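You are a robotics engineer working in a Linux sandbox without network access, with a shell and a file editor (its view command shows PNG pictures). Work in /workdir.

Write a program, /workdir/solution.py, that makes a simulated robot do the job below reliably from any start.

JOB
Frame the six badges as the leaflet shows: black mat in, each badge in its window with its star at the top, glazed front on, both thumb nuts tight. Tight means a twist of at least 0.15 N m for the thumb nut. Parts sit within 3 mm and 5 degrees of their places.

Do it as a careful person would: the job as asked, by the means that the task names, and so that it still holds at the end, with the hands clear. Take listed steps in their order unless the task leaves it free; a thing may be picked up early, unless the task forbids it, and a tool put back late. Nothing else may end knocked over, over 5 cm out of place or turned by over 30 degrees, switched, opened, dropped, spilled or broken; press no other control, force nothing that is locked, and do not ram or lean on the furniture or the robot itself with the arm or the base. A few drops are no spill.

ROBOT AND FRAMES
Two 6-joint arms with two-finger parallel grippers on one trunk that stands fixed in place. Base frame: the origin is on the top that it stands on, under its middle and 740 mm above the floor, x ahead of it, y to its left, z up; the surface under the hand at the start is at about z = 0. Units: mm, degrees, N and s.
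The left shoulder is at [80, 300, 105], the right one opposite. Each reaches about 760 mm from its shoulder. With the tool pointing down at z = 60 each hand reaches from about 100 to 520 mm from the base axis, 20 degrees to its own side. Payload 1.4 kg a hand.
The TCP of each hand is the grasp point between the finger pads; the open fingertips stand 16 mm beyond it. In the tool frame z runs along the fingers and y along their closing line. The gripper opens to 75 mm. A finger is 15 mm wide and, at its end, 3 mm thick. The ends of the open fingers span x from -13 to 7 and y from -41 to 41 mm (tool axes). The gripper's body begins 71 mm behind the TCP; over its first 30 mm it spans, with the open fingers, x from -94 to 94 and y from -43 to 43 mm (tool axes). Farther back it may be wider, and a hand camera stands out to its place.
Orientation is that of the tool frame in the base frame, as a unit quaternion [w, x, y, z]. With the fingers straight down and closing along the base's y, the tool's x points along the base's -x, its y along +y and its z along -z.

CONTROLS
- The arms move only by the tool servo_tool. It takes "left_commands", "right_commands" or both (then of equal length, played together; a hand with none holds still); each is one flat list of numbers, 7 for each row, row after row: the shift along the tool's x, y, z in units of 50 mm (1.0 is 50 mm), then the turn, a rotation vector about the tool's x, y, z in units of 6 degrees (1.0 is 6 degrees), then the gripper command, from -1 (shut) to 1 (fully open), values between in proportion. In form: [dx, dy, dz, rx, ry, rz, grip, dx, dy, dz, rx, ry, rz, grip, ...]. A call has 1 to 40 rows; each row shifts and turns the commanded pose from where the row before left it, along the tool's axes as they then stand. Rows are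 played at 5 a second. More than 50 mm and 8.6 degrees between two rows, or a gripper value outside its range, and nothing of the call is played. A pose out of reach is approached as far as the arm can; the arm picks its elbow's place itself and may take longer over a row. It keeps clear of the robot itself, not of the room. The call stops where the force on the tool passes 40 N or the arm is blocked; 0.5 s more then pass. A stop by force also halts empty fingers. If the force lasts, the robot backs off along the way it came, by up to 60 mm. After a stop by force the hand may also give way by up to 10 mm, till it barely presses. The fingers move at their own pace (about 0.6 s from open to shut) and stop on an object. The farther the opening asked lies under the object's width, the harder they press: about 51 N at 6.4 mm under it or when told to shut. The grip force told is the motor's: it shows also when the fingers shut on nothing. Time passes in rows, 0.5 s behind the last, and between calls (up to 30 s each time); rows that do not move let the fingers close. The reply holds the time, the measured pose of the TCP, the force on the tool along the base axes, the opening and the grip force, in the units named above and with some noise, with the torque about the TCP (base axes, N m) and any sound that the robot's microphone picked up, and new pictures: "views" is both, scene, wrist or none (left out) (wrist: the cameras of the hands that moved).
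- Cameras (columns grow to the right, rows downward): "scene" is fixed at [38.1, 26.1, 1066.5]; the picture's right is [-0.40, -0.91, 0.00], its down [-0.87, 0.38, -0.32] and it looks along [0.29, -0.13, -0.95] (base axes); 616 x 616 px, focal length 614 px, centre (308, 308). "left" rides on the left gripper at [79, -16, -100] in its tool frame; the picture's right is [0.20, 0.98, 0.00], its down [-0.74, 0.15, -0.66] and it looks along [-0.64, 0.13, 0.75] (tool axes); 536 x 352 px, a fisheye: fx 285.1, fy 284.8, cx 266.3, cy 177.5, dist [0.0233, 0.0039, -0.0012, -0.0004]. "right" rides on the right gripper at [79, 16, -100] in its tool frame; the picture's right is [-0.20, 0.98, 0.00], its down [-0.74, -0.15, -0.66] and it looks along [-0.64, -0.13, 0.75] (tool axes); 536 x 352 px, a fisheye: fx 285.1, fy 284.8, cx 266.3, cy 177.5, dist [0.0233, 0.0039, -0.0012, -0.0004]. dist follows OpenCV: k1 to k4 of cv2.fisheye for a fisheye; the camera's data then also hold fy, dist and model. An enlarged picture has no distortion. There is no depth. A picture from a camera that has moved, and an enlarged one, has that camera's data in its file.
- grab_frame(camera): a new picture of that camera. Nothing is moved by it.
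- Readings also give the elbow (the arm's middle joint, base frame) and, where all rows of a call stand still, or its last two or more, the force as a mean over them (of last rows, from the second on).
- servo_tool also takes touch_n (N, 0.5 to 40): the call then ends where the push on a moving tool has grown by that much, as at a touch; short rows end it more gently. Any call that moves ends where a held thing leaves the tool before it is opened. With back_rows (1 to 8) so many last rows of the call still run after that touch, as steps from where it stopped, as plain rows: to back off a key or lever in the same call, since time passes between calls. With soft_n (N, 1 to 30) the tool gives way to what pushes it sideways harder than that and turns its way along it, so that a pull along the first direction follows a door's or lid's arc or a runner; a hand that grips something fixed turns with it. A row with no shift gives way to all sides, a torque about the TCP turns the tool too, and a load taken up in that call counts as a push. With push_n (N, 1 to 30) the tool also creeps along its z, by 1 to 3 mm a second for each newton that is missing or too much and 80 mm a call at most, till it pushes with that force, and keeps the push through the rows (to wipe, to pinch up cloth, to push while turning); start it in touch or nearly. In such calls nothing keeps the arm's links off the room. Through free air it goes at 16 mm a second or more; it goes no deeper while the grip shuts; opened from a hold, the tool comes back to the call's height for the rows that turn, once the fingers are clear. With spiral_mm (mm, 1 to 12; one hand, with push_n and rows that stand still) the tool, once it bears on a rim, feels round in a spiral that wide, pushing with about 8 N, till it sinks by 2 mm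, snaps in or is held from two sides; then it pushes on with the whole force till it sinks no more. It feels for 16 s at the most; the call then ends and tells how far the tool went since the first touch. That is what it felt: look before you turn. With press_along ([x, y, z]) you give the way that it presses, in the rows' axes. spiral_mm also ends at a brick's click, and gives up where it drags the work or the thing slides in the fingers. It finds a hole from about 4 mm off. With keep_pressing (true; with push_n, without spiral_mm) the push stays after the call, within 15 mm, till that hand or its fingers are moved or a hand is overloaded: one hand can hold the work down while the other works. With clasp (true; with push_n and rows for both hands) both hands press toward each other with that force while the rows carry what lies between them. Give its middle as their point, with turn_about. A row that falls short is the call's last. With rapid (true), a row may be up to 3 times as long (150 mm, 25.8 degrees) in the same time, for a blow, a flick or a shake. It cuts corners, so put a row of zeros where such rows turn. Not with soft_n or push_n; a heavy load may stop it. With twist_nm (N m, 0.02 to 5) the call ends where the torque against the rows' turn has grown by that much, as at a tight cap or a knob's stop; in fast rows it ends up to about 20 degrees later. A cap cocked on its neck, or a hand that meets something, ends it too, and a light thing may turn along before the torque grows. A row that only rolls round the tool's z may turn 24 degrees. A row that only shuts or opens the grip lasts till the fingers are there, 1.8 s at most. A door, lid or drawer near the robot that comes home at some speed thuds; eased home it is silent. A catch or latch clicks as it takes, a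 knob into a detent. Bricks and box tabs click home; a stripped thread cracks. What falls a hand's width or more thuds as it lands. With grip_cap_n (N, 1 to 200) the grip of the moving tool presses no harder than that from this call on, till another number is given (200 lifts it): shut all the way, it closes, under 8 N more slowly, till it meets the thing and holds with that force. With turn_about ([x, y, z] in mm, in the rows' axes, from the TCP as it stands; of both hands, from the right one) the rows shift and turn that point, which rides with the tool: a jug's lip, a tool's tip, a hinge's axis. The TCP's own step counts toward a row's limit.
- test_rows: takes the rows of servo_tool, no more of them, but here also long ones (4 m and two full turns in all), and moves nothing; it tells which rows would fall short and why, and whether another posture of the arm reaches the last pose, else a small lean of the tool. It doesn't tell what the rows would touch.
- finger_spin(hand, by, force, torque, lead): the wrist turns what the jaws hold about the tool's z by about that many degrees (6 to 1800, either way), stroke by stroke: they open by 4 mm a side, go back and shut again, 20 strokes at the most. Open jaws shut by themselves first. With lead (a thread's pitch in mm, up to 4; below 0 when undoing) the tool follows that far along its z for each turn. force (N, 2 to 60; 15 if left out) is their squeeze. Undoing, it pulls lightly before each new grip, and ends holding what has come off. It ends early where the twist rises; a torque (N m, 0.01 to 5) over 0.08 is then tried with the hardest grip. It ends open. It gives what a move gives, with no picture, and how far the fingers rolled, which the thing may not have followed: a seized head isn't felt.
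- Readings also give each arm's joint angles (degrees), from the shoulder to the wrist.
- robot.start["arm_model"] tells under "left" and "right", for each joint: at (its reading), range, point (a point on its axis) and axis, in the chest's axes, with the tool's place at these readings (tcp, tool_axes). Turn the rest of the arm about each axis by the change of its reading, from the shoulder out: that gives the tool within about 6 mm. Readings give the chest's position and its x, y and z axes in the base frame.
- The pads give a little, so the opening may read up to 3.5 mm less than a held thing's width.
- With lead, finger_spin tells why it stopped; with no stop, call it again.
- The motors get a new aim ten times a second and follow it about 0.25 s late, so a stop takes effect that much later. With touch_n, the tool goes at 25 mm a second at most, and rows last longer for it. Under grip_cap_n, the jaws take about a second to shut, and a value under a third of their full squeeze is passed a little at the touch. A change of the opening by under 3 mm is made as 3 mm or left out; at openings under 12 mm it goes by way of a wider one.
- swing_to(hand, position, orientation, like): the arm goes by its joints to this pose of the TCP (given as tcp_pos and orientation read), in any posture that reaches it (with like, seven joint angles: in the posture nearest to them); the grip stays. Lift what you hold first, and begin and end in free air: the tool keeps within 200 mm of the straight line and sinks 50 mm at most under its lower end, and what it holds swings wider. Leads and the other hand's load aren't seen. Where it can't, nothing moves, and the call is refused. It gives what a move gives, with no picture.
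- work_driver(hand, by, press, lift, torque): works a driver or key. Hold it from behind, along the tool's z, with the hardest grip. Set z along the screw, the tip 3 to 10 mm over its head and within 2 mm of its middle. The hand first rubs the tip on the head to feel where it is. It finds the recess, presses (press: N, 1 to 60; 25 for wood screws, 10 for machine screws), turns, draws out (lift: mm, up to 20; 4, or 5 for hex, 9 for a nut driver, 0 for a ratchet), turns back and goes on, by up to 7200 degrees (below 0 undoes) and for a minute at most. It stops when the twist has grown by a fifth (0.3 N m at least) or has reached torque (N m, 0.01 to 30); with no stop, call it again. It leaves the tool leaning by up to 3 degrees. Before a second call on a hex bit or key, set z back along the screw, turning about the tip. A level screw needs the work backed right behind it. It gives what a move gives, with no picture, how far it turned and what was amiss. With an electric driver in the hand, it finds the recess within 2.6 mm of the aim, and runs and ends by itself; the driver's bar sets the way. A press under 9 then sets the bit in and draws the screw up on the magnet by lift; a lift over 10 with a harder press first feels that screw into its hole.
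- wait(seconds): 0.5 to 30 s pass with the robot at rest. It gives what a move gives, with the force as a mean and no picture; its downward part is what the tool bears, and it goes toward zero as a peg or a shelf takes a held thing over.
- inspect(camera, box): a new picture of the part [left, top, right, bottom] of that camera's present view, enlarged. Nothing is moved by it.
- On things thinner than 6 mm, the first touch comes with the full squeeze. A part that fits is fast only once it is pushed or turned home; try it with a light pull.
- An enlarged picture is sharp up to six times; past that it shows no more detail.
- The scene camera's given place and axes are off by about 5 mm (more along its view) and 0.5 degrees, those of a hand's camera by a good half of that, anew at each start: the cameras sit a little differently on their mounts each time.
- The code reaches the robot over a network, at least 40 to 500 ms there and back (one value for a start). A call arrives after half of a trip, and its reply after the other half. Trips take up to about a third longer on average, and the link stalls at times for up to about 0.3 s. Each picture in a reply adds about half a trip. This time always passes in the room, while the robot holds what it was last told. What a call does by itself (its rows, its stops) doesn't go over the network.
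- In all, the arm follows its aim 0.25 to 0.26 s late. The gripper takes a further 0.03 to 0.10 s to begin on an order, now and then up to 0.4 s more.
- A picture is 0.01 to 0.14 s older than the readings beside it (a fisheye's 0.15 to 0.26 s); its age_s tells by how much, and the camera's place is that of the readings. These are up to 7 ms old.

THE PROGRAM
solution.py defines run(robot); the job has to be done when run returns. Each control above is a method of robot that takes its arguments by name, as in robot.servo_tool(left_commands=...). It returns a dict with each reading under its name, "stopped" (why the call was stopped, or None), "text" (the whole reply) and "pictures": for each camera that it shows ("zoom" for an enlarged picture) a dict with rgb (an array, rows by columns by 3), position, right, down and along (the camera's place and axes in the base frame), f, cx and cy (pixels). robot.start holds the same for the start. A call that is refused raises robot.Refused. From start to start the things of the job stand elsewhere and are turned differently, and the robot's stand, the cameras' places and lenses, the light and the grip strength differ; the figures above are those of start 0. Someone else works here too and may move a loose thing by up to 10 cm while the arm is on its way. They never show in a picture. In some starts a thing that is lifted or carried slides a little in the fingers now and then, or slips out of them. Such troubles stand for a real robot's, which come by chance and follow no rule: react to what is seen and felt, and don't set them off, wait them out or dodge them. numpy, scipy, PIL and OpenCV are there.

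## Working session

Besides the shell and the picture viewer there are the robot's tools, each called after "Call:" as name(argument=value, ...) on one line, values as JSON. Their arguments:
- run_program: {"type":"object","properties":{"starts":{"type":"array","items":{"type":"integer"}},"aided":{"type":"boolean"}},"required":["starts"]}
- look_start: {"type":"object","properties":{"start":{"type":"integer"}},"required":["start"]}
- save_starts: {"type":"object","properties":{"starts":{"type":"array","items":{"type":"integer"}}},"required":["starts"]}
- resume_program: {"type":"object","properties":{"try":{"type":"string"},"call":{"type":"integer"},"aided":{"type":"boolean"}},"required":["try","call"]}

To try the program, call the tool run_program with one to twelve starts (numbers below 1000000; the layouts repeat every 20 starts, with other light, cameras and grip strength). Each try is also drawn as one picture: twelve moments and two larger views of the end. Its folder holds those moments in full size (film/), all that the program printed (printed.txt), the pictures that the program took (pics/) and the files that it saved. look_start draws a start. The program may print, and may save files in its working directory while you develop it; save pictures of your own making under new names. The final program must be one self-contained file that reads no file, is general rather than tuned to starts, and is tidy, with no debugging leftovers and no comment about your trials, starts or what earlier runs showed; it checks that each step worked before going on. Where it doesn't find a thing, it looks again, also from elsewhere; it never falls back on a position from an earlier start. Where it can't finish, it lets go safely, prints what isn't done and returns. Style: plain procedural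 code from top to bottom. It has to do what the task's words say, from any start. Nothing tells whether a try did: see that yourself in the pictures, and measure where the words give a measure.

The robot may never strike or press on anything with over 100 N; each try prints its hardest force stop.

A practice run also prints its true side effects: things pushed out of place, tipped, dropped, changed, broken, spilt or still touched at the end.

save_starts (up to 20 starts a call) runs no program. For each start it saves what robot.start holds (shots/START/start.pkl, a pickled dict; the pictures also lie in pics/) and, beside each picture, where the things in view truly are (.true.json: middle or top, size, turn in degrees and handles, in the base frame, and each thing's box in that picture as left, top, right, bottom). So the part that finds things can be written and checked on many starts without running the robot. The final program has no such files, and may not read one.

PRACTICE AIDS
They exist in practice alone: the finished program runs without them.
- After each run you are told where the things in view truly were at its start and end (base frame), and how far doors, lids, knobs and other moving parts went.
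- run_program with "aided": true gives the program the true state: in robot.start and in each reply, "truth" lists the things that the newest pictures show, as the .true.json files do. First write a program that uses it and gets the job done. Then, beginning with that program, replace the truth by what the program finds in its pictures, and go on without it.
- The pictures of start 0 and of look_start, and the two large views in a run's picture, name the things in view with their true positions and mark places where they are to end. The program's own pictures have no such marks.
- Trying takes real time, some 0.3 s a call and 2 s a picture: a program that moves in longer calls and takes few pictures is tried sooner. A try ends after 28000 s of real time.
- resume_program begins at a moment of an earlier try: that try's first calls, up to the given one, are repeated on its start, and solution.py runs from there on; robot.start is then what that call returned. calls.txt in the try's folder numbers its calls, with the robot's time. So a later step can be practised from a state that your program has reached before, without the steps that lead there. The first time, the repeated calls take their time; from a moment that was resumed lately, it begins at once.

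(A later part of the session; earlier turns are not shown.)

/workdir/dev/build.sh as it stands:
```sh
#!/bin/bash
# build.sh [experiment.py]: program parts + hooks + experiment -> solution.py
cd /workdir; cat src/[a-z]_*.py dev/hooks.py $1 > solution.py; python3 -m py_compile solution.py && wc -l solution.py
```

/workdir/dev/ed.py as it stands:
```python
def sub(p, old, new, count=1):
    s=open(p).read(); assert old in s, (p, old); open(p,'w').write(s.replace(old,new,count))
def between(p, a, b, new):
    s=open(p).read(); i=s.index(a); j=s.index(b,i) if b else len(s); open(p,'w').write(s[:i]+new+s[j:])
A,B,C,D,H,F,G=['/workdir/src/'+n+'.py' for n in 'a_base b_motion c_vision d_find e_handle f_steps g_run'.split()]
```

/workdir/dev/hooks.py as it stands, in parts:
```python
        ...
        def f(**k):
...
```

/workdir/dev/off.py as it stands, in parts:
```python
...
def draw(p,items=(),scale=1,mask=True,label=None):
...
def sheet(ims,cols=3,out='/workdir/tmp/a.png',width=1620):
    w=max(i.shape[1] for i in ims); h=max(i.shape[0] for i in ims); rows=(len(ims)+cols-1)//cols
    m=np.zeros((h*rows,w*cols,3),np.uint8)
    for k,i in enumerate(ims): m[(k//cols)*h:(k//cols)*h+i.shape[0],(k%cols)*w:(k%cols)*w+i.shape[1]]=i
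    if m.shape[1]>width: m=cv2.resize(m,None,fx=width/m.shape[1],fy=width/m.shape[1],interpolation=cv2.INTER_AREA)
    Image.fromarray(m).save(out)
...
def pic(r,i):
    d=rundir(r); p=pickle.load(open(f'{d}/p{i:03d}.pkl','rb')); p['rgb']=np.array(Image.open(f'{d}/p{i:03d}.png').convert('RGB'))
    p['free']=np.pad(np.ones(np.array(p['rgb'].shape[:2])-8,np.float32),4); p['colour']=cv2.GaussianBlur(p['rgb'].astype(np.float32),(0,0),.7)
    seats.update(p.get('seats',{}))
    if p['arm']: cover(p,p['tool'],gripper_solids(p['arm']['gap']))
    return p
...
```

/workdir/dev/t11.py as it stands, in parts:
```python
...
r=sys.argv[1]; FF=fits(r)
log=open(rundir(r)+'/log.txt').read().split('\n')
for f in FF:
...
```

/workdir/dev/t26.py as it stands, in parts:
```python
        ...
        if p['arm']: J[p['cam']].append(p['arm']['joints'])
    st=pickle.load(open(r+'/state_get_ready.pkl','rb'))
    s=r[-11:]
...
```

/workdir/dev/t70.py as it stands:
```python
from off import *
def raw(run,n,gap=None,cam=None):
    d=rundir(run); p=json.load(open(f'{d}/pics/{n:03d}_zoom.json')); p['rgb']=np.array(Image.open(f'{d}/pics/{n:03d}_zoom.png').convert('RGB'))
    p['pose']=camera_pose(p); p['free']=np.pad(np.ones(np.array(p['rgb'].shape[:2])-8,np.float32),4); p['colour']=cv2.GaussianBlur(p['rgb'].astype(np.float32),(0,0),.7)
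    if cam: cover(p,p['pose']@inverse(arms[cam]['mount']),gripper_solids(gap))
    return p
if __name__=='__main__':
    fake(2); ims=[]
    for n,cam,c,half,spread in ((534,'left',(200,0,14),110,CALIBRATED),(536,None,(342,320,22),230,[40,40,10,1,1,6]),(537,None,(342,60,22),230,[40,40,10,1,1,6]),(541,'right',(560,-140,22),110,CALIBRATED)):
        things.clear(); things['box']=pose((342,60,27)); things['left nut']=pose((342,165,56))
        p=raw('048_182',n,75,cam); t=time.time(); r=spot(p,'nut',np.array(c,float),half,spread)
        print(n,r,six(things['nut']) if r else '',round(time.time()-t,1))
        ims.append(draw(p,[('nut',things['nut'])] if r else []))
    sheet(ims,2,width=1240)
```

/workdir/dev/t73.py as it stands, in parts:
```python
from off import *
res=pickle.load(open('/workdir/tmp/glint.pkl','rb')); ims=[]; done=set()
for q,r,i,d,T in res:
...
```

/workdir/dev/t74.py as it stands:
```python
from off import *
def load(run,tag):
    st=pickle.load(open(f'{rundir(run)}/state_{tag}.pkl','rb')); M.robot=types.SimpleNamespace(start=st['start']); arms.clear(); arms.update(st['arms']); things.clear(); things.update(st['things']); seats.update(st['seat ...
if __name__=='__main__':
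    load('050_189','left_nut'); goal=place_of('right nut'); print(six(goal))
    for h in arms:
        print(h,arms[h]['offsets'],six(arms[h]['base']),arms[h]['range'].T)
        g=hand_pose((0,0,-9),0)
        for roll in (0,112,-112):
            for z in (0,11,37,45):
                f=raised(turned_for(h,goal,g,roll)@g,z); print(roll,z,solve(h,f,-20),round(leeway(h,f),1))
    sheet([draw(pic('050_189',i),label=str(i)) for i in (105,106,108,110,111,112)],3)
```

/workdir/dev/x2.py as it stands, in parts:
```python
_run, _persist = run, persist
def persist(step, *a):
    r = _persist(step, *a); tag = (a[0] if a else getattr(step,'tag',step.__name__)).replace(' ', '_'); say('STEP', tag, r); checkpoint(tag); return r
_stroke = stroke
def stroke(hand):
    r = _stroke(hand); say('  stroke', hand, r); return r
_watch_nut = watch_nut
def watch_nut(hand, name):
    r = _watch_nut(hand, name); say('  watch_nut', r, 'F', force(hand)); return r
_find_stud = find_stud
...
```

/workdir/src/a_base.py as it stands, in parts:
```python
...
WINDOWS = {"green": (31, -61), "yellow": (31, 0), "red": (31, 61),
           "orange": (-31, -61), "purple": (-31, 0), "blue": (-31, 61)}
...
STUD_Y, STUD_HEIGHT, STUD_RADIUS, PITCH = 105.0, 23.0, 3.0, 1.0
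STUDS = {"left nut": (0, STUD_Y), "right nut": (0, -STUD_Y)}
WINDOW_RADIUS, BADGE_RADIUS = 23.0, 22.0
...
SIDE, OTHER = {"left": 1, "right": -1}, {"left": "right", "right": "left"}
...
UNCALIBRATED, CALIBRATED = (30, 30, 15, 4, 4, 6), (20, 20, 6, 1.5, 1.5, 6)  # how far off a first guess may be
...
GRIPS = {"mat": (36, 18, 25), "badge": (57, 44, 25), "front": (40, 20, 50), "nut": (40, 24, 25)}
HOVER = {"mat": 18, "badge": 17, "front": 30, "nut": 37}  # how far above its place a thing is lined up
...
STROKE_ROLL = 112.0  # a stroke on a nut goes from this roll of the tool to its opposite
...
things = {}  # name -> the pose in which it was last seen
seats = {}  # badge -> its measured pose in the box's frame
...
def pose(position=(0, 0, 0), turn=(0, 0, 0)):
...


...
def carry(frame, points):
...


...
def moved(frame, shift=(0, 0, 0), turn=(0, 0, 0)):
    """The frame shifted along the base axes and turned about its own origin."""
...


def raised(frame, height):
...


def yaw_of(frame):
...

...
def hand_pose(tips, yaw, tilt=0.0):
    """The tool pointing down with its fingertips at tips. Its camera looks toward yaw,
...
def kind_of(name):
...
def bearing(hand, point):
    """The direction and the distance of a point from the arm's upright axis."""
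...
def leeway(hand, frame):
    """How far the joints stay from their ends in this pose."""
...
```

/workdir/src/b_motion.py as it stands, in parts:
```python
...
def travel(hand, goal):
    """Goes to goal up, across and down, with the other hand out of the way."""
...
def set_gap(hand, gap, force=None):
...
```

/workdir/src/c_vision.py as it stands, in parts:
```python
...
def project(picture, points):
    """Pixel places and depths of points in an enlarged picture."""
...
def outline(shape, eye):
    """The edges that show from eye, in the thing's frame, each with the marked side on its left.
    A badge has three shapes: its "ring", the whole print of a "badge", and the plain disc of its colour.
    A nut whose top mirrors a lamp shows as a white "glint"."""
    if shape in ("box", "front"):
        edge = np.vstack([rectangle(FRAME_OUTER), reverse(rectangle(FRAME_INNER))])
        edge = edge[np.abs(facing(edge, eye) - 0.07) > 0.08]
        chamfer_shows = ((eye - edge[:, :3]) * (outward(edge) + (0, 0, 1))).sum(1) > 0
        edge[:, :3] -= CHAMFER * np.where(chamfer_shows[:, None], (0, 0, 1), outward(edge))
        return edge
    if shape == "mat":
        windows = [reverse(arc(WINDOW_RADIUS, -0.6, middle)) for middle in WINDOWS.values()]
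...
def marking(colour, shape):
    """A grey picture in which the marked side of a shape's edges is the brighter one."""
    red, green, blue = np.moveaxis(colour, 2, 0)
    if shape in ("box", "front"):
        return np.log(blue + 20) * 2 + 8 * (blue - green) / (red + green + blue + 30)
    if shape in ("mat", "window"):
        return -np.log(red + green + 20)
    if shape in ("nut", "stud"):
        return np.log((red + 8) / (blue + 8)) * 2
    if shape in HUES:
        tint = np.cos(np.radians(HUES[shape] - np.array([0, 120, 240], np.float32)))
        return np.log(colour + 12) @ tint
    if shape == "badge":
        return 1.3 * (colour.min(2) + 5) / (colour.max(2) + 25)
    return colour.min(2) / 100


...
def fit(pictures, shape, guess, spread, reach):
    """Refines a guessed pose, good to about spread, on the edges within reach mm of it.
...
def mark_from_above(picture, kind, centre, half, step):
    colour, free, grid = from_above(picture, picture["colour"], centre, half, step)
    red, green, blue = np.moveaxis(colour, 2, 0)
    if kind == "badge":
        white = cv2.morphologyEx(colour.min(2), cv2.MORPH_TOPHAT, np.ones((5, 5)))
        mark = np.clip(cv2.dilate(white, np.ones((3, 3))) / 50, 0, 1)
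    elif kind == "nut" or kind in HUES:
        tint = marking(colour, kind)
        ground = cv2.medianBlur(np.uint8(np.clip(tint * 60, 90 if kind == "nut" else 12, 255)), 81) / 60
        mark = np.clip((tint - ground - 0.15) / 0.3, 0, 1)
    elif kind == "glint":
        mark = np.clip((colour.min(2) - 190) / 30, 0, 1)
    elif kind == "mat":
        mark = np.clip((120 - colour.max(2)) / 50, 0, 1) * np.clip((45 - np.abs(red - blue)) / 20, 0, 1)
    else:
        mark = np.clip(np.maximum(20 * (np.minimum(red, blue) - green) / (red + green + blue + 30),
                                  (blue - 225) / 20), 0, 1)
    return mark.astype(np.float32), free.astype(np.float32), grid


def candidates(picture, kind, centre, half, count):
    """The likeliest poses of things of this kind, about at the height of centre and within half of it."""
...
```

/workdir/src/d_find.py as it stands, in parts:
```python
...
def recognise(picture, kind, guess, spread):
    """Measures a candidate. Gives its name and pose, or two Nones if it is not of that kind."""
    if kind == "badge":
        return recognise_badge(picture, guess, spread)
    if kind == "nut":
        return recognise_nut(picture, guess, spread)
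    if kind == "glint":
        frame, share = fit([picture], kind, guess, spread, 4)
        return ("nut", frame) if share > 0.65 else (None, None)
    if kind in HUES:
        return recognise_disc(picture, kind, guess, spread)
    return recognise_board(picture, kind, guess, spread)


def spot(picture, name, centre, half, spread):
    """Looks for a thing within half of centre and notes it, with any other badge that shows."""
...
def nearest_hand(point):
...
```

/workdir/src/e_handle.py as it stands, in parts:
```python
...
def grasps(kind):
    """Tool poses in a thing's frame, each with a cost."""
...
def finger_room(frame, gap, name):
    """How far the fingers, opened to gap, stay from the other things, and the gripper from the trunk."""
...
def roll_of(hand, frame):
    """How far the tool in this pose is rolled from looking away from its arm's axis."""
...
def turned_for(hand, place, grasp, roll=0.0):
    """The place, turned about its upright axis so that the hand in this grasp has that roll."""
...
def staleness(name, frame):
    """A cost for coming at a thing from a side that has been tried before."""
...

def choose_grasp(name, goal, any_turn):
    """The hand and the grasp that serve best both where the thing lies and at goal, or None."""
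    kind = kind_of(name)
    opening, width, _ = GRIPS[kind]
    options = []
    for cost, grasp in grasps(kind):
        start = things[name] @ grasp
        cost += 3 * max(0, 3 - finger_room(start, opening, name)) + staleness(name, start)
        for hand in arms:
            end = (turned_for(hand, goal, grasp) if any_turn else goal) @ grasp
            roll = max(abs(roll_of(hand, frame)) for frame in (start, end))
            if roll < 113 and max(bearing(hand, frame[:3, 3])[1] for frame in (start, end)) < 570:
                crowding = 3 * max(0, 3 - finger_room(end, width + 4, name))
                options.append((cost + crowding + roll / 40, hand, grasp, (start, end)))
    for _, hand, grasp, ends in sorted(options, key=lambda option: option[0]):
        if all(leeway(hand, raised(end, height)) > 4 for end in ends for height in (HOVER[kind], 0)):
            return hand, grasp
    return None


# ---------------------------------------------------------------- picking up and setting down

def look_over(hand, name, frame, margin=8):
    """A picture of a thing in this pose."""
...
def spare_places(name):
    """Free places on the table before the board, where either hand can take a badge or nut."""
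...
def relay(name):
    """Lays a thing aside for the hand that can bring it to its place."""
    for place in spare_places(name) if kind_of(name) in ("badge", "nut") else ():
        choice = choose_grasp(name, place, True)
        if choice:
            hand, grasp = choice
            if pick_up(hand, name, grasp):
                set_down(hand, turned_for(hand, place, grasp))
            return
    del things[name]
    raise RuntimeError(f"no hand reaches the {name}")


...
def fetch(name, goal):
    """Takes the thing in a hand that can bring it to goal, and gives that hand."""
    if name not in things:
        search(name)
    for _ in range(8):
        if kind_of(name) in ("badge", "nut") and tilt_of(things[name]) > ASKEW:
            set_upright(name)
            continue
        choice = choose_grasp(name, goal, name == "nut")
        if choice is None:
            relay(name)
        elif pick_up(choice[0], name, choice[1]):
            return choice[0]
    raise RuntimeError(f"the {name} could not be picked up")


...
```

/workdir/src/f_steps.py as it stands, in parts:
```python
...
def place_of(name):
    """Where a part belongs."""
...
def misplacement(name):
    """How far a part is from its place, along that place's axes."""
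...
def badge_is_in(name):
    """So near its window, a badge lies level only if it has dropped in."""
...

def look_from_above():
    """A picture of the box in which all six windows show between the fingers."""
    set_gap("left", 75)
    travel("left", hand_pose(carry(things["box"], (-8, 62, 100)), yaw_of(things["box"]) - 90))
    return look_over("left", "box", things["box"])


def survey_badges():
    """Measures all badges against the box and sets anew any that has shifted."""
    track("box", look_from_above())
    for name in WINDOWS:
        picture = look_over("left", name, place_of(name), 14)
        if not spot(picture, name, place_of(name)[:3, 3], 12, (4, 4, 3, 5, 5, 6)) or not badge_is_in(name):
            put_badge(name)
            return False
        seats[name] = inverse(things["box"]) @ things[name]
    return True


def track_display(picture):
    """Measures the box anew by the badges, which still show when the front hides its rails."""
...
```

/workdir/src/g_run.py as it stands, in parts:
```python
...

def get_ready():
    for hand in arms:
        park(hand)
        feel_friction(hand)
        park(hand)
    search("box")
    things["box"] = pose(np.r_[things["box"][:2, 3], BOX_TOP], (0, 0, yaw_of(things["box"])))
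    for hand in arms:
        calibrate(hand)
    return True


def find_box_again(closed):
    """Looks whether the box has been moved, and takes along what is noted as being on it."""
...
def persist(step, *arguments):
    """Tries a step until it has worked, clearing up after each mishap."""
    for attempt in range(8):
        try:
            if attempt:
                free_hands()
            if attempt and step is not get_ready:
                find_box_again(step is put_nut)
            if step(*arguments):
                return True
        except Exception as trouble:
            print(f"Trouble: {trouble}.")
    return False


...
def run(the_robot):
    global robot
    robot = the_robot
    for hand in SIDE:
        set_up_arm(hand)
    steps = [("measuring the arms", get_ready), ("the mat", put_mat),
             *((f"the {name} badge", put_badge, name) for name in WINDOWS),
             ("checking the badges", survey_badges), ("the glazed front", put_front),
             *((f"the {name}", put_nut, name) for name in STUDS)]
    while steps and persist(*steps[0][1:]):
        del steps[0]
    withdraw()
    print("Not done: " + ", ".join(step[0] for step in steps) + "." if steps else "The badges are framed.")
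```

View /workdir/tmp/a.png

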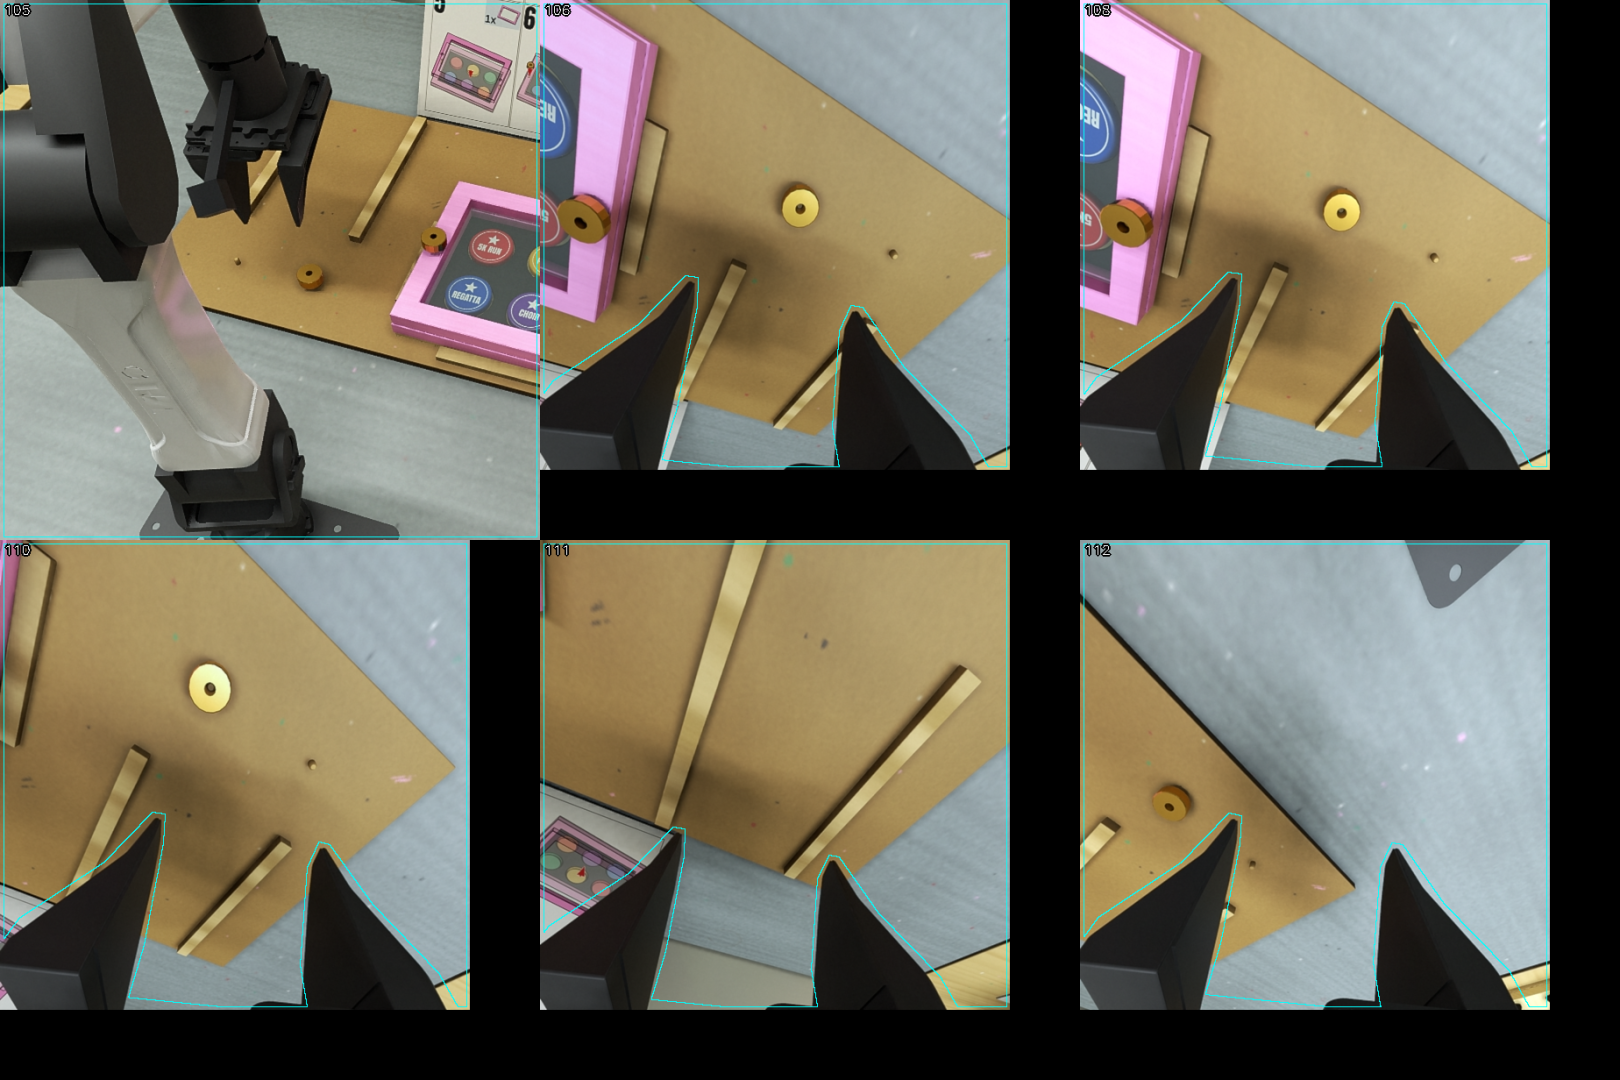

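```bash
cd /workdir/dev; cat > p4.py <<'EOF'
from ed import *
between(H,'def choose_grasp(','# ---------------------------------------------------------------- picking','''def choose_grasp(name, goal, last_roll=None):
    """The hand and the grasp that serve best both where the thing lies and at goal, or None.
    With last_roll, the thing arrives turned so that the hand has that roll."""
    kind = kind_of(name)
    opening, width, _ = GRIPS[kind]
    options = []
    for cost, grasp in grasps(kind):
        start = things[name] @ grasp
        cost += 3 * max(0, 3 - finger_room(start, opening, name)) + staleness(name, start)
        for hand in arms:
            end = (goal if last_roll is None else turned_for(hand, goal, grasp, last_roll)) @ grasp
            roll = max(abs(roll_of(hand, start)), abs(roll_of(hand, end)) if last_roll is None else 0)
            if roll < 113 and max(bearing(hand, frame[:3, 3])[1] for frame in (start, end)) < 570:
                crowding = 3 * max(0, 3 - finger_room(end, width + 4, name))
                options.append((cost + crowding + roll / 40, hand, grasp, (start, end)))
    for _, hand, grasp, ends in sorted(options, key=lambda option: option[0]):
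        if all(leeway(hand, raised(end, height)) > 4 for end in ends for height in (HOVER[kind], 0)):
            return hand, grasp
    return None


''')
sub(H,'choose_grasp(name, place, True)','choose_grasp(name, place, 0)')
sub(H,'choose_grasp(name, goal, name == "nut")','choose_grasp(name, goal, STROKE_ROLL if name == "nut" else None)')
sub(C,'''        mark = np.clip((colour.min(2) - 190) / 30, 0, 1)
''','''        mark = np.clip((green - cv2.medianBlur(np.uint8(green), 41) - 15) / 25, 0, 1)
''')
sub(C,'''    return colour.min(2) / 100
''','''    return (green if shape == "glint" else colour.min(2)) / 100
''')
sub(C,'shows as a white "glint"','shows as a bright "glint"')
EOF
python3 p4.py; python3 t70.py; cat > t75.py <<'EOF'
from t74 import *
import re
from multiprocessing import Pool
cv2.setNumThreads(1)
def job(a):
    r,i=a; p=pic(r,i); out=[]
    if p['arm']:
        c=p['pose'][:3,3]; d=p['pose'][:3,:3]@np.array([(268-p['cx'])/p['f'],(268-p['cy'])/p['f'],1]); c=c+d*(22-c[2])/d[2]; half=130
    else: c=np.r_[p['things']['box'][:2,3],22]; half=400
    for g in candidates(p,'glint',c,half,2):
        T,q=fit([p],'glint',g,CALIBRATED if p['arm'] else [40,40,10,1,1,6],4)
        if q>.45: out.append((q,os.path.basename(r),i,T[:3,3]-p['things']['box'][:3,3],T))
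    return out
if __name__=='__main__':
    jobs=set()
    for r in sorted(glob.glob('/workdir/runs/0[345]*')):
        if os.path.exists(r+'/log.txt'):
            jobs|={(r,int(i)) for i in re.findall(r'spot (\d+) nut False',open(r+'/log.txt').read()) if os.path.exists(f'{r}/p{int(i):03d}.png')}
    print(len(jobs))
    res=sum(Pool(2).map(job,sorted(jobs),5),[]); res.sort(key=lambda x:-x[0])
    print(len(res),[round(x[0],2) for x in res]); pickle.dump(res,open('/workdir/tmp/glint.pkl','wb'))
    ims=[]
    for q,r,i,d,T in res[::max(1,len(res)//40)]+res[-8:]:
        p=pic(r,i); u=project(p,T[:3,3][None])[0][0]; im=np.pad(draw(p,[('glint',T,(255,0,0))],mask=False),((60,60),(60,60),(0,0)))
        a,b=np.clip(u.astype(int),0,535); im=np.ascontiguousarray(im[b:b+120,a:a+120]); cv2.putText(im,f'{q:.2f} {r[:3]}_{r[9:]}',(2,12),0,.4,(0,255,255),1); ims.append(im)
    sheet(ims,10)
EOF
time timeout 560 python3 t75.py
```

```text
264
52 [np.float64(1.0), np.float64(1.0), np.float64(1.0), np.float64(1.0), np.float64(1.0), np.float64(1.0), np.float64(1.0), np.float64(1.0), np.float64(1.0), np.float64(1.0), np.float64(1.0), np.float64(1.0), np.float64(1.0), np.float64(1.0), np.float64(1.0), np.float64(1.0), np.float64(1.0), np.float64(1.0), np.float64(1.0), np.float64(1.0), np.float64(1.0), np.float64(1.0), np.float64(1.0), np.float64(1.0), np.float64(1.0), np.float64(1.0), np.float64(1.0), np.float64(1.0), np.float64(1.0), np.float64(1.0), np.float64(1.0), np.float64(1.0), np.float64(1.0), np.float64(1.0), np.float64(1.0), np.float64(1.0), np.float64(1.0), np.float64(1.0), np.float64(1.0), np.float64(1.0), np.float64(1.0), np.float64(1.0), np.float64(1.0), np.float64(1.0), np.float64(0.97), np.float64(0.97), np.float64(0.5), np.float64(0.49), np.float64(0.48), np.float64(0.48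), np.float64(0.48), np.float64(0.48)]
python3.13: can't open file '/workdir/dev/t70.py': [Errno 2] No such file or directory

real	0m13.246s
user	0m22.802s
sys	0m0.809s
```

View /workdir/tmp/a.png

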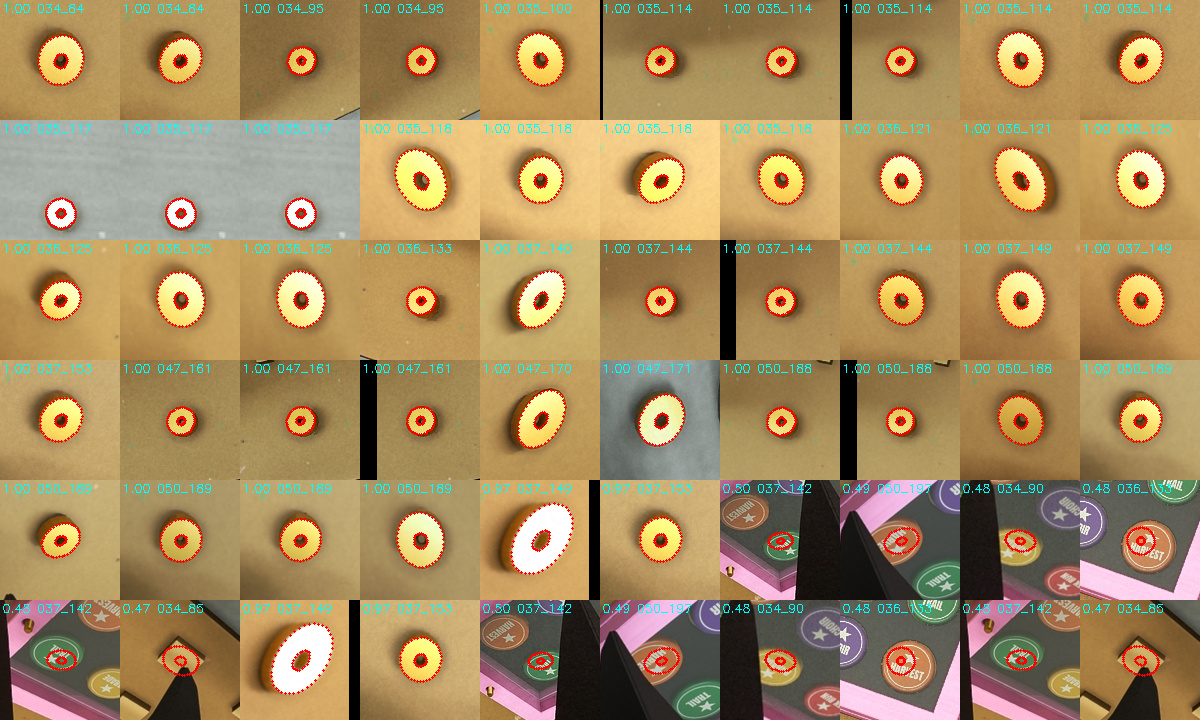

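```bash
cd /workdir; ls -t dev | head -12 | tr '\n' ' '; echo; sed -i 's/return ("nut", frame) if share > 0.65 else/return ("nut", frame) if share > 0.7 else/' src/d_find.py; cat src/[a-z]_*.py > tmp/now.py; diff runs/048_start182/solution.py tmp/now.py
```

```text
t75.py p4.py t74.py t69.py t68.py t67.py x13.py t66.py x12.py x11.py t65.py t64.py 
39a40
> BOARD_END = 205.0  # from the middle of the box; beyond it stands the leaflet, with pictures of all the parts
536c537,538
<     A badge has three shapes: its "ring", the whole print of a "badge", and the plain disc of its colour."""
---
>     A badge has three shapes: its "ring", the whole print of a "badge", and the plain disc of its colour.
>     A nut whose top mirrors a lamp shows as a bright "glint"."""
551a554,555
>     if shape == "glint":
>         return np.vstack([arc(NUT_RADIUS - 0.4), reverse(arc(BORE_RADIUS, count=20))])
581c585
<     return colour.min(2) / 100
---
>     return (green if shape == "glint" else colour.min(2)) / 100
666c670
<     size = 160 if kind in ("box", "front", "mat") else 23 if kind in ("badge", "nut") else 32
---
>     size = 160 if kind in ("box", "front", "mat") else 32 if kind in HUES else 23
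674c678
<     if kind == "nut":
---
>     if kind in ("nut", "glint"):
695a700,701
>     elif kind == "glint":
>         mark = np.clip((green - cv2.medianBlur(np.uint8(green), 41) - 15) / 25, 0, 1)
852a859,861
>     if kind == "glint":
>         frame, share = fit([picture], kind, guess, spread, 4)
>         return ("nut", frame) if share > 0.7 else (None, None)
866c875
<     for shape in dict.fromkeys((kind, name)):
---
>     for shape in {"badge": (kind, name), "nut": (kind, "glint")}.get(kind, (kind,)):
871a881,882
>                 if kind in ("badge", "nut") and guess[0, 3] > things["box"][0, 3] + BOARD_END:
>                     continue
1071,1072c1082,1084
< def choose_grasp(name, goal, any_turn):
<     """The hand and the grasp that serve best both where the thing lies and at goal, or None."""
---
> def choose_grasp(name, goal, last_roll=None):
>     """The hand and the grasp that serve best both where the thing lies and at goal, or None.
>     With last_roll, the thing arrives turned so that the hand has that roll."""
1080,1081c1092,1093
<             end = (turned_for(hand, goal, grasp) if any_turn else goal) @ grasp
<             roll = max(abs(roll_of(hand, frame)) for frame in (start, end))
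---
>             end = (goal if last_roll is None else turned_for(hand, goal, grasp, last_roll)) @ grasp
>             roll = max(abs(roll_of(hand, start)), abs(roll_of(hand, end)) if last_roll is None else 0)
1163c1175
<     planned = things[name]
---
>     planned = things.pop(name)  # a place that the hand fails to reach is forgotten
1166a1179
>     things[name] = planned
1240c1253
<         choice = choose_grasp(name, place, True)
---
>         choice = choose_grasp(name, place, 0)
1302c1315
<         choice = choose_grasp(name, goal, name == "nut")
---
>         choice = choose_grasp(name, goal, STROKE_ROLL if name == "nut" else None)
```

```bash
cd /workdir/dev; cat > t76.py <<'EOF'
from t74 import *
from multiprocessing import Pool
import collections
cv2.setNumThreads(1)
BOX={**{k:(342,10) for k in (0,6,10)},1:(292,10),**{k:(342,60) for k in (2,4,8,12,14,15,16,17,18,19)},**{k:(292,60) for k in (7,11,13)},**{k:(342,160) for k in (3,5,9)}}
HOME={'mat':(117,-262,22,0),'green':(-67,-192,24,20),'yellow':(3,-332,24,-50),'red':(-67,-262,24,35),'orange':(3,-262,24,-40),'purple':(-67,-332,24,60),'blue':(3,-192,24,-25),'front':(97,258,34,0)}
def slack(name,goal,roll):
    c=choose_grasp(name,goal,roll)
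    if c is None: return None
    h,g=c; end=(goal if roll is None else turned_for(h,goal,g,roll))@g
    return h[0],round(min(leeway(h,raised(e,z)) for e in (things[name]@g,end) for z in (0,HOVER[kind_of(name)])),1)
def job(r):
    load(r,'get_ready'); s=int(r.split('start')[1]); box0=things['box']; out=[]
    for b in sorted(set(BOX.values())):
        things.clear(); box=things['box']=moved(box0,(*np.subtract(b,BOX[s%20]),0))
        for n,(x,y,z,a) in HOME.items(): things[n]=box@pose((x,y,z-27),(0,0,a))
        def test(name,goal,roll,tag):
            d=slack(name,goal,roll); how='direct'
            if d is None and kind_of(name) in ('badge','nut'):
                place=next(spare_places(name)); c=choose_grasp(name,place,0); how='relay'
                if c:
                    things[name]=turned_for(c[0],place,c[1]); d=slack(name,goal,roll)
            out.append((b,tag,how,d,os.path.basename(r)))
        for n in HOME: test(n,place_of(n),None,n); things[n]=place_of(n)
        for n in STUDS:
            things['nut']=box@pose((-50,215 if n=='left nut' else 295,-4)); test('nut',place_of(n),STROKE_ROLL,n)
            h=nearest_hand(place_of(n)[:3,3]); g=hand_pose((0,0,-8),0)
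            out.append((b,n+' strokes','',(h[0],min(leeway(h,turned_for(h,raised(place_of(n),z),g,a)@g) for a in (112,60,0,-60,-112) for z in (0,6))),os.path.basename(r)))
    return out
if __name__=='__main__':
    runs=[r for r in sorted(glob.glob('/workdir/runs/0[345]*')) if os.path.exists(r+'/state_get_ready.pkl') and os.path.exists(r+'/state_put_mat.pkl') and r[-12:-9]!='034']
    print(len(runs),flush=True)
    res=sum(Pool(2).map(job,runs,2),[]); pickle.dump(res,open('/workdir/tmp/reach.pkl','wb'))
    G=collections.defaultdict(list)
    for b,t,how,d,r in res: G[b,t].append((how,d,r))
    for (b,t),v in G.items():
        ok=[d[1] for _,d,_ in v if d]; bad=[r for _,d,r in v if not d]
        if bad or min(ok)<4 or 'nut' in t: print(b,t,dict(collections.Counter((how,d[0]) for how,d,_ in v if d)),'min',round(min(ok),1),'med',round(np.median(ok),1),'NONE',bad[:6],len(bad))
EOF
time timeout 570 python3 t76.py
```

```text
71
(292, 10) left nut {('direct', 'l'): 71} min 10.2 med 13.9 NONE [] 0
(292, 10) left nut strokes {('', 'l'): 71} min 9.5 med 12.5 NONE [] 0
(292, 10) right nut {('direct', 'l'): 34, ('relay', 'r'): 37} min 4.3 med 9.9 NONE [] 0
(292, 10) right nut strokes {('', 'r'): 71} min 8.5 med 12.0 NONE [] 0
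(292, 60) left nut {('direct', 'l'): 71} min 11.1 med 14.7 NONE [] 0
(292, 60) left nut strokes {('', 'l'): 71} min 10.4 med 13.4 NONE [] 0
(292, 60) right nut {('direct', 'l'): 71} min 5.8 med 9.0 NONE [] 0
(292, 60) right nut strokes {('', 'r'): 71} min 7.7 med 11.2 NONE [] 0
(342, 10) left nut {('direct', 'l'): 71} min 9.1 med 12.8 NONE [] 0
(342, 10) left nut strokes {('', 'l'): 71} min 8.6 med 11.5 NONE [] 0
(342, 10) right nut {('relay', 'r'): 69, ('direct', 'l'): 2} min 4.2 med 12.3 NONE [] 0
(342, 10) right nut strokes {('', 'r'): 71} min 7.5 med 11.1 NONE [] 0
(342, 60) left nut {('direct', 'l'): 71} min 9.6 med 13.4 NONE [] 0
(342, 60) left nut strokes {('', 'l'): 71} min 9.2 med 12.0 NONE [] 0
(342, 60) right nut {('direct', 'l'): 45, ('relay', 'r'): 26} min 4.1 med 8.3 NONE [] 0
(342, 60) right nut strokes {('', 'r'): 71} min 6.9 med 10.2 NONE [] 0
(342, 160) left nut {('direct', 'l'): 71} min 10.1 med 14.1 NONE [] 0
(342, 160) left nut strokes {('', 'l'): 71} min 10.1 med 12.9 NONE [] 0
(342, 160) right nut {('direct', 'l'): 71} min 8.2 med 11.6 NONE [] 0
(342, 160) right nut strokes {('', 'l'): 71} min 8.1 med 10.4 NONE [] 0
real	4m37.434s
user	9m3.172s
sys	0m0.194s
```

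```bash
cd /workdir; cd dev; cat > t77.py <<'EOF'
import re,glob,os,collections
import numpy as np
np.set_printoptions(linewidth=200,suppress=True,precision=2)
BOX={**{k:(342,10) for k in (0,6,10)},1:(292,10),**{k:(342,60) for k in (2,4,8,12,14,15,16,17,18,19)},**{k:(292,60) for k in (7,11,13)},**{k:(342,160) for k in (3,5,9)}}
G=collections.defaultdict(list)
for r in sorted(glob.glob('/workdir/runs/0[345]*')):
    b=os.path.basename(r)
    if b[:3] not in ('035','036','037','050') or not os.path.exists(r+'/log.txt'): continue
    t=open(r+'/log.txt').read(); s=int(b.split('start')[1])
    for part in t.split('> start_nut ')[1:]:
        name=part.split('\n')[0]; part=re.split(r'stroke (?:left|right)|STEP',part)[0]
        w=re.findall(r'watch_nut \[(.*?)\]',part); f=re.findall(r'find_stud \[(.*?)\]',part)
        if not w or not f: continue
        hand=re.findall(r'> pick_up (\w+) nut',part[:part.index('find_stud')])[-1]
        bad='not on its stud' in part
        o=np.array(f[0].split(),float); e=np.array(w[-1].split(),float)-o
        G[name,hand,BOX[s%20]].append((bad,len(w),o,e,b))
        if bad: print('BAD',b,name,hand,'stud',o,'err',e,len(w))
for k,v in sorted(G.items()): print(k,'n',len(v),'bad',sum(x[0] for x in v),'tries',round(np.mean([x[1] for x in v]),1),'stud',np.mean([x[2] for x in v],0)[:2],np.std([x[2] for x in v],0)[:2],'err',np.mean([x[3] for x in v],0))
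EOF
python3 t77.py
```

```text
BAD 036_start132 left nut left stud [-1.54  0.79 -0.  ] err [-0.18  0.55 11.81] 3
BAD 036_start132 right nut right stud [ 0.1  -0.66 -0.  ] err [ 0.23 -0.03 11.15] 1
BAD 037_start140 left nut left stud [-1.14  0.6   0.  ] err [ 0.03 -0.15 10.42] 2
BAD 037_start142 right nut right stud [-0.03  0.15  0.  ] err [-0.46 -0.36  9.12] 3
BAD 037_start153 right nut right stud [-0.28  0.5  -0.  ] err [-0.06 -0.04  9.24] 2
('left nut', 'left', (292, 10)) n 2 bad 0 tries 2.0 stud [-0.92  0.59] [0.02 0.05] err [ 0.05  0.2  11.19]
('left nut', 'left', (292, 60)) n 7 bad 0 tries 2.0 stud [-0.75  0.08] [0.27 0.63] err [ 0.01  0.07 10.7 ]
('left nut', 'left', (342, 10)) n 6 bad 1 tries 1.8 stud [-0.64  0.02] [0.6  0.77] err [ 0.03  0.13 10.87]
('left nut', 'left', (342, 60)) n 24 bad 1 tries 2.0 stud [-0.76  0.35] [0.49 0.53] err [ 0.15  0.03 10.75]
('left nut', 'left', (342, 160)) n 10 bad 0 tries 2.1 stud [-0.72  0.29] [0.34 0.43] err [-0.02  0.05 10.36]
('right nut', 'left', (342, 160)) n 9 bad 0 tries 1.7 stud [-0.88  0.19] [0.35 0.5 ] err [ 0.05 -0.04 10.53]
('right nut', 'right', (292, 10)) n 2 bad 0 tries 1.5 stud [-0.27  0.43] [0.18 0.03] err [ 0.09  0.07 10.16]
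('right nut', 'right', (292, 60)) n 7 bad 1 tries 1.9 stud [-0.34  0.17] [0.14 0.66] err [ 0.15 -0.   10.69]
('right nut', 'right', (342, 10)) n 5 bad 0 tries 1.8 stud [-0.3  -0.48] [0.15 0.77] err [-0.    0.11 10.46]
('right nut', 'right', (342, 60)) n 25 bad 2 tries 2.1 stud [-0.26  0.03] [0.36 0.53] err [-0.02 -0.06 10.6 ]
```

```bash
cd /workdir/dev; cat > t78.py <<'EOF'
from t74 import *
T={194:(-90,dict(red=-90,yellow=-90,green=-91,blue=-91,purple=-91,orange=-91)),188:(-91,dict(red=-90,yellow=-91,green=-92,blue=-91,purple=-91,orange=-91)),
195:(-90,dict(red=-90,yellow=-91,green=-91,blue=-90,purple=-92,orange=-93)),196:(-91,dict(red=-90,yellow=-91,green=-90,blue=-90,purple=-91,orange=-91)),
198:(-91,dict(red=-91,yellow=-90,green=-93,blue=-91,purple=-91,orange=-91)),200:(-90,dict(red=-90,yellow=-91,green=-91,blue=-90,purple=-91,orange=-88)),
205:(-91,dict(green=-91,blue=-91,purple=-93,orange=-91)),193:(-90,dict(green=-92,purple=-91,orange=-91)),189:(-91,dict(red=-91,yellow=-92,green=-91,blue=-91,purple=-92,orange=-92))}
for s,(b,v) in T.items():
    load(f'050_{s}','survey_badges'); print(s,'  '.join(f'{n} {yaw_of(seats[n]):+.1f}/{v[n]-b:+d}' for n in v))
EOF
python3 t78.py; for s in 195 200; do grep -E "STEP|XX|> put_badge|!!" ../runs/050_start$s/log.txt | cut -c1-110 | grep -v torque | tail -12; done
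```

```text
194 red +0.4/+0  yellow +0.2/+0  green -0.2/-1  blue -0.5/-1  purple -0.4/-1  orange -0.6/-1
188 red +1.5/+1  yellow -0.0/+0  green -0.4/-1  blue -0.2/+0  purple -0.2/+0  orange +0.5/+0
195 red -0.1/+0  yellow -0.3/-1  green -1.1/-1  blue -0.0/+0  purple -2.0/-2  orange -2.0/-3
196 red +0.4/+1  yellow +0.1/+0  green +0.2/+1  blue +0.3/+1  purple -0.1/+0  orange -0.4/+0
198 red +0.2/+0  yellow +0.4/+1  green -1.8/-2  blue +0.0/+0  purple -0.2/+0  orange -0.5/+0
200 red +0.8/+0  yellow -0.3/-1  green +0.1/-1  blue -0.1/+0  purple -0.2/-1  orange +2.1/+2
205 green +0.2/+0  blue +0.1/+0  purple -2.2/-2  orange +0.1/+0
193 green -1.3/-2  purple -0.3/-1  orange -0.2/-1
189 red -0.1/+0  yellow -0.7/-1  green +0.3/+0  blue +0.4/+0  purple -1.0/-1  orange -1.3/-1
[121  251s] !! servo_tool {} | right hand out of reach, approached as far as the arm can: row 1 (row 1: the ar
[167  347s] STEP red True
[167  347s] > put_badge orange
[188  389s] STEP orange True
[188  389s] > put_badge purple
[213  438s] STEP purple True
[213  438s] > put_badge blue
[234  479s] STEP blue True
[244  491s] STEP survey_badges True
[278  559s] STEP put_front True
[404  863s] STEP left_nut True
[560 1241s] STEP right_nut True
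[143  308s] STEP red True
[143  308s] > put_badge orange
[165  351s] STEP orange True
[165  351s] > put_badge purple
[187  396s] STEP purple True
[187  396s] > put_badge blue
[207  435s] STEP blue True
[213  448s] > put_badge yellow
[245  504s] STEP survey_badges True
[277  573s] STEP put_front True
[393  875s] STEP left_nut True
[558 1295s] STEP right_nut True
```

```bash
cd /workdir/dev; cat > p5.py <<'EOF'
from ed import *
between(F,'def look_from_above():','def survey_badges','''def look_from_above(hand="left"):
    """A picture of the box in which all six windows show between the fingers."""
    set_gap(hand, 75)
    travel(hand, hand_pose(carry(things["box"], (-8, 62 * SIDE[hand], 100)), yaw_of(things["box"]) - 90 * SIDE[hand]))
    return look_over(hand, "box", things["box"])


def find_in_window(hand, name):
    return spot(look_over(hand, name, place_of(name), 14), name, place_of(name)[:3, 3], 12, (4, 4, 3, 5, 5, 6))


''')
sub(F,'''        picture = look_over("left", name, place_of(name), 14)
        if not spot(picture, name, place_of(name)[:3, 3], 12, (4, 4, 3, 5, 5, 6)) or not badge_is_in(name):
''','''        if not find_in_window("left", name) or not badge_is_in(name):
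''')
s=open(F).read().rstrip('\n')+'''


def last_look():
    """Looks through the glass, if need be from both sides, whether every badge still stands upright."""
    doubtful = list(WINDOWS)
    for hand in arms:
        track_display(look_from_above(hand))
        doubtful = [name for name in doubtful if not find_in_window(hand, name) or abs(misplacement(name)[5]) > 5]
        if not doubtful:
            return True
    raise RuntimeError(f"these badges do not show upright: {', '.join(doubtful)}")


'''
open(F,'w').write(s)
sub(G,'find_box_again(step is put_nut)','find_box_again(step in (put_nut, last_look))')
sub(G,'''*((f"the {name}", put_nut, name) for name in STUDS)]''','''*((f"the {name}", put_nut, name) for name in STUDS), ("the last check", last_look)]''')
EOF
python3 p5.py; cd ..; cat src/[a-z]_*.py > tmp/now.py; python3 dev/lint.py tmp/now.py; awk 'length>120' tmp/now.py; tail -c 120 src/f_steps.py | cat -A | tail -4; head -3 src/g_run.py; dev/build.sh dev/x2.py; cp -r src tmp/src_051
```

```text
unused top: ['run']
misfits unused [] undefined ['tips', 'arm', 'views', 'hand', 'usual'] shadows []
            return True$
    raise RuntimeError(f"these badges do not show upright: {', '.join(doubtful)}")$
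$
$
# ---------------------------------------------------------------- the job

def get_ready():
1747 solution.py
```

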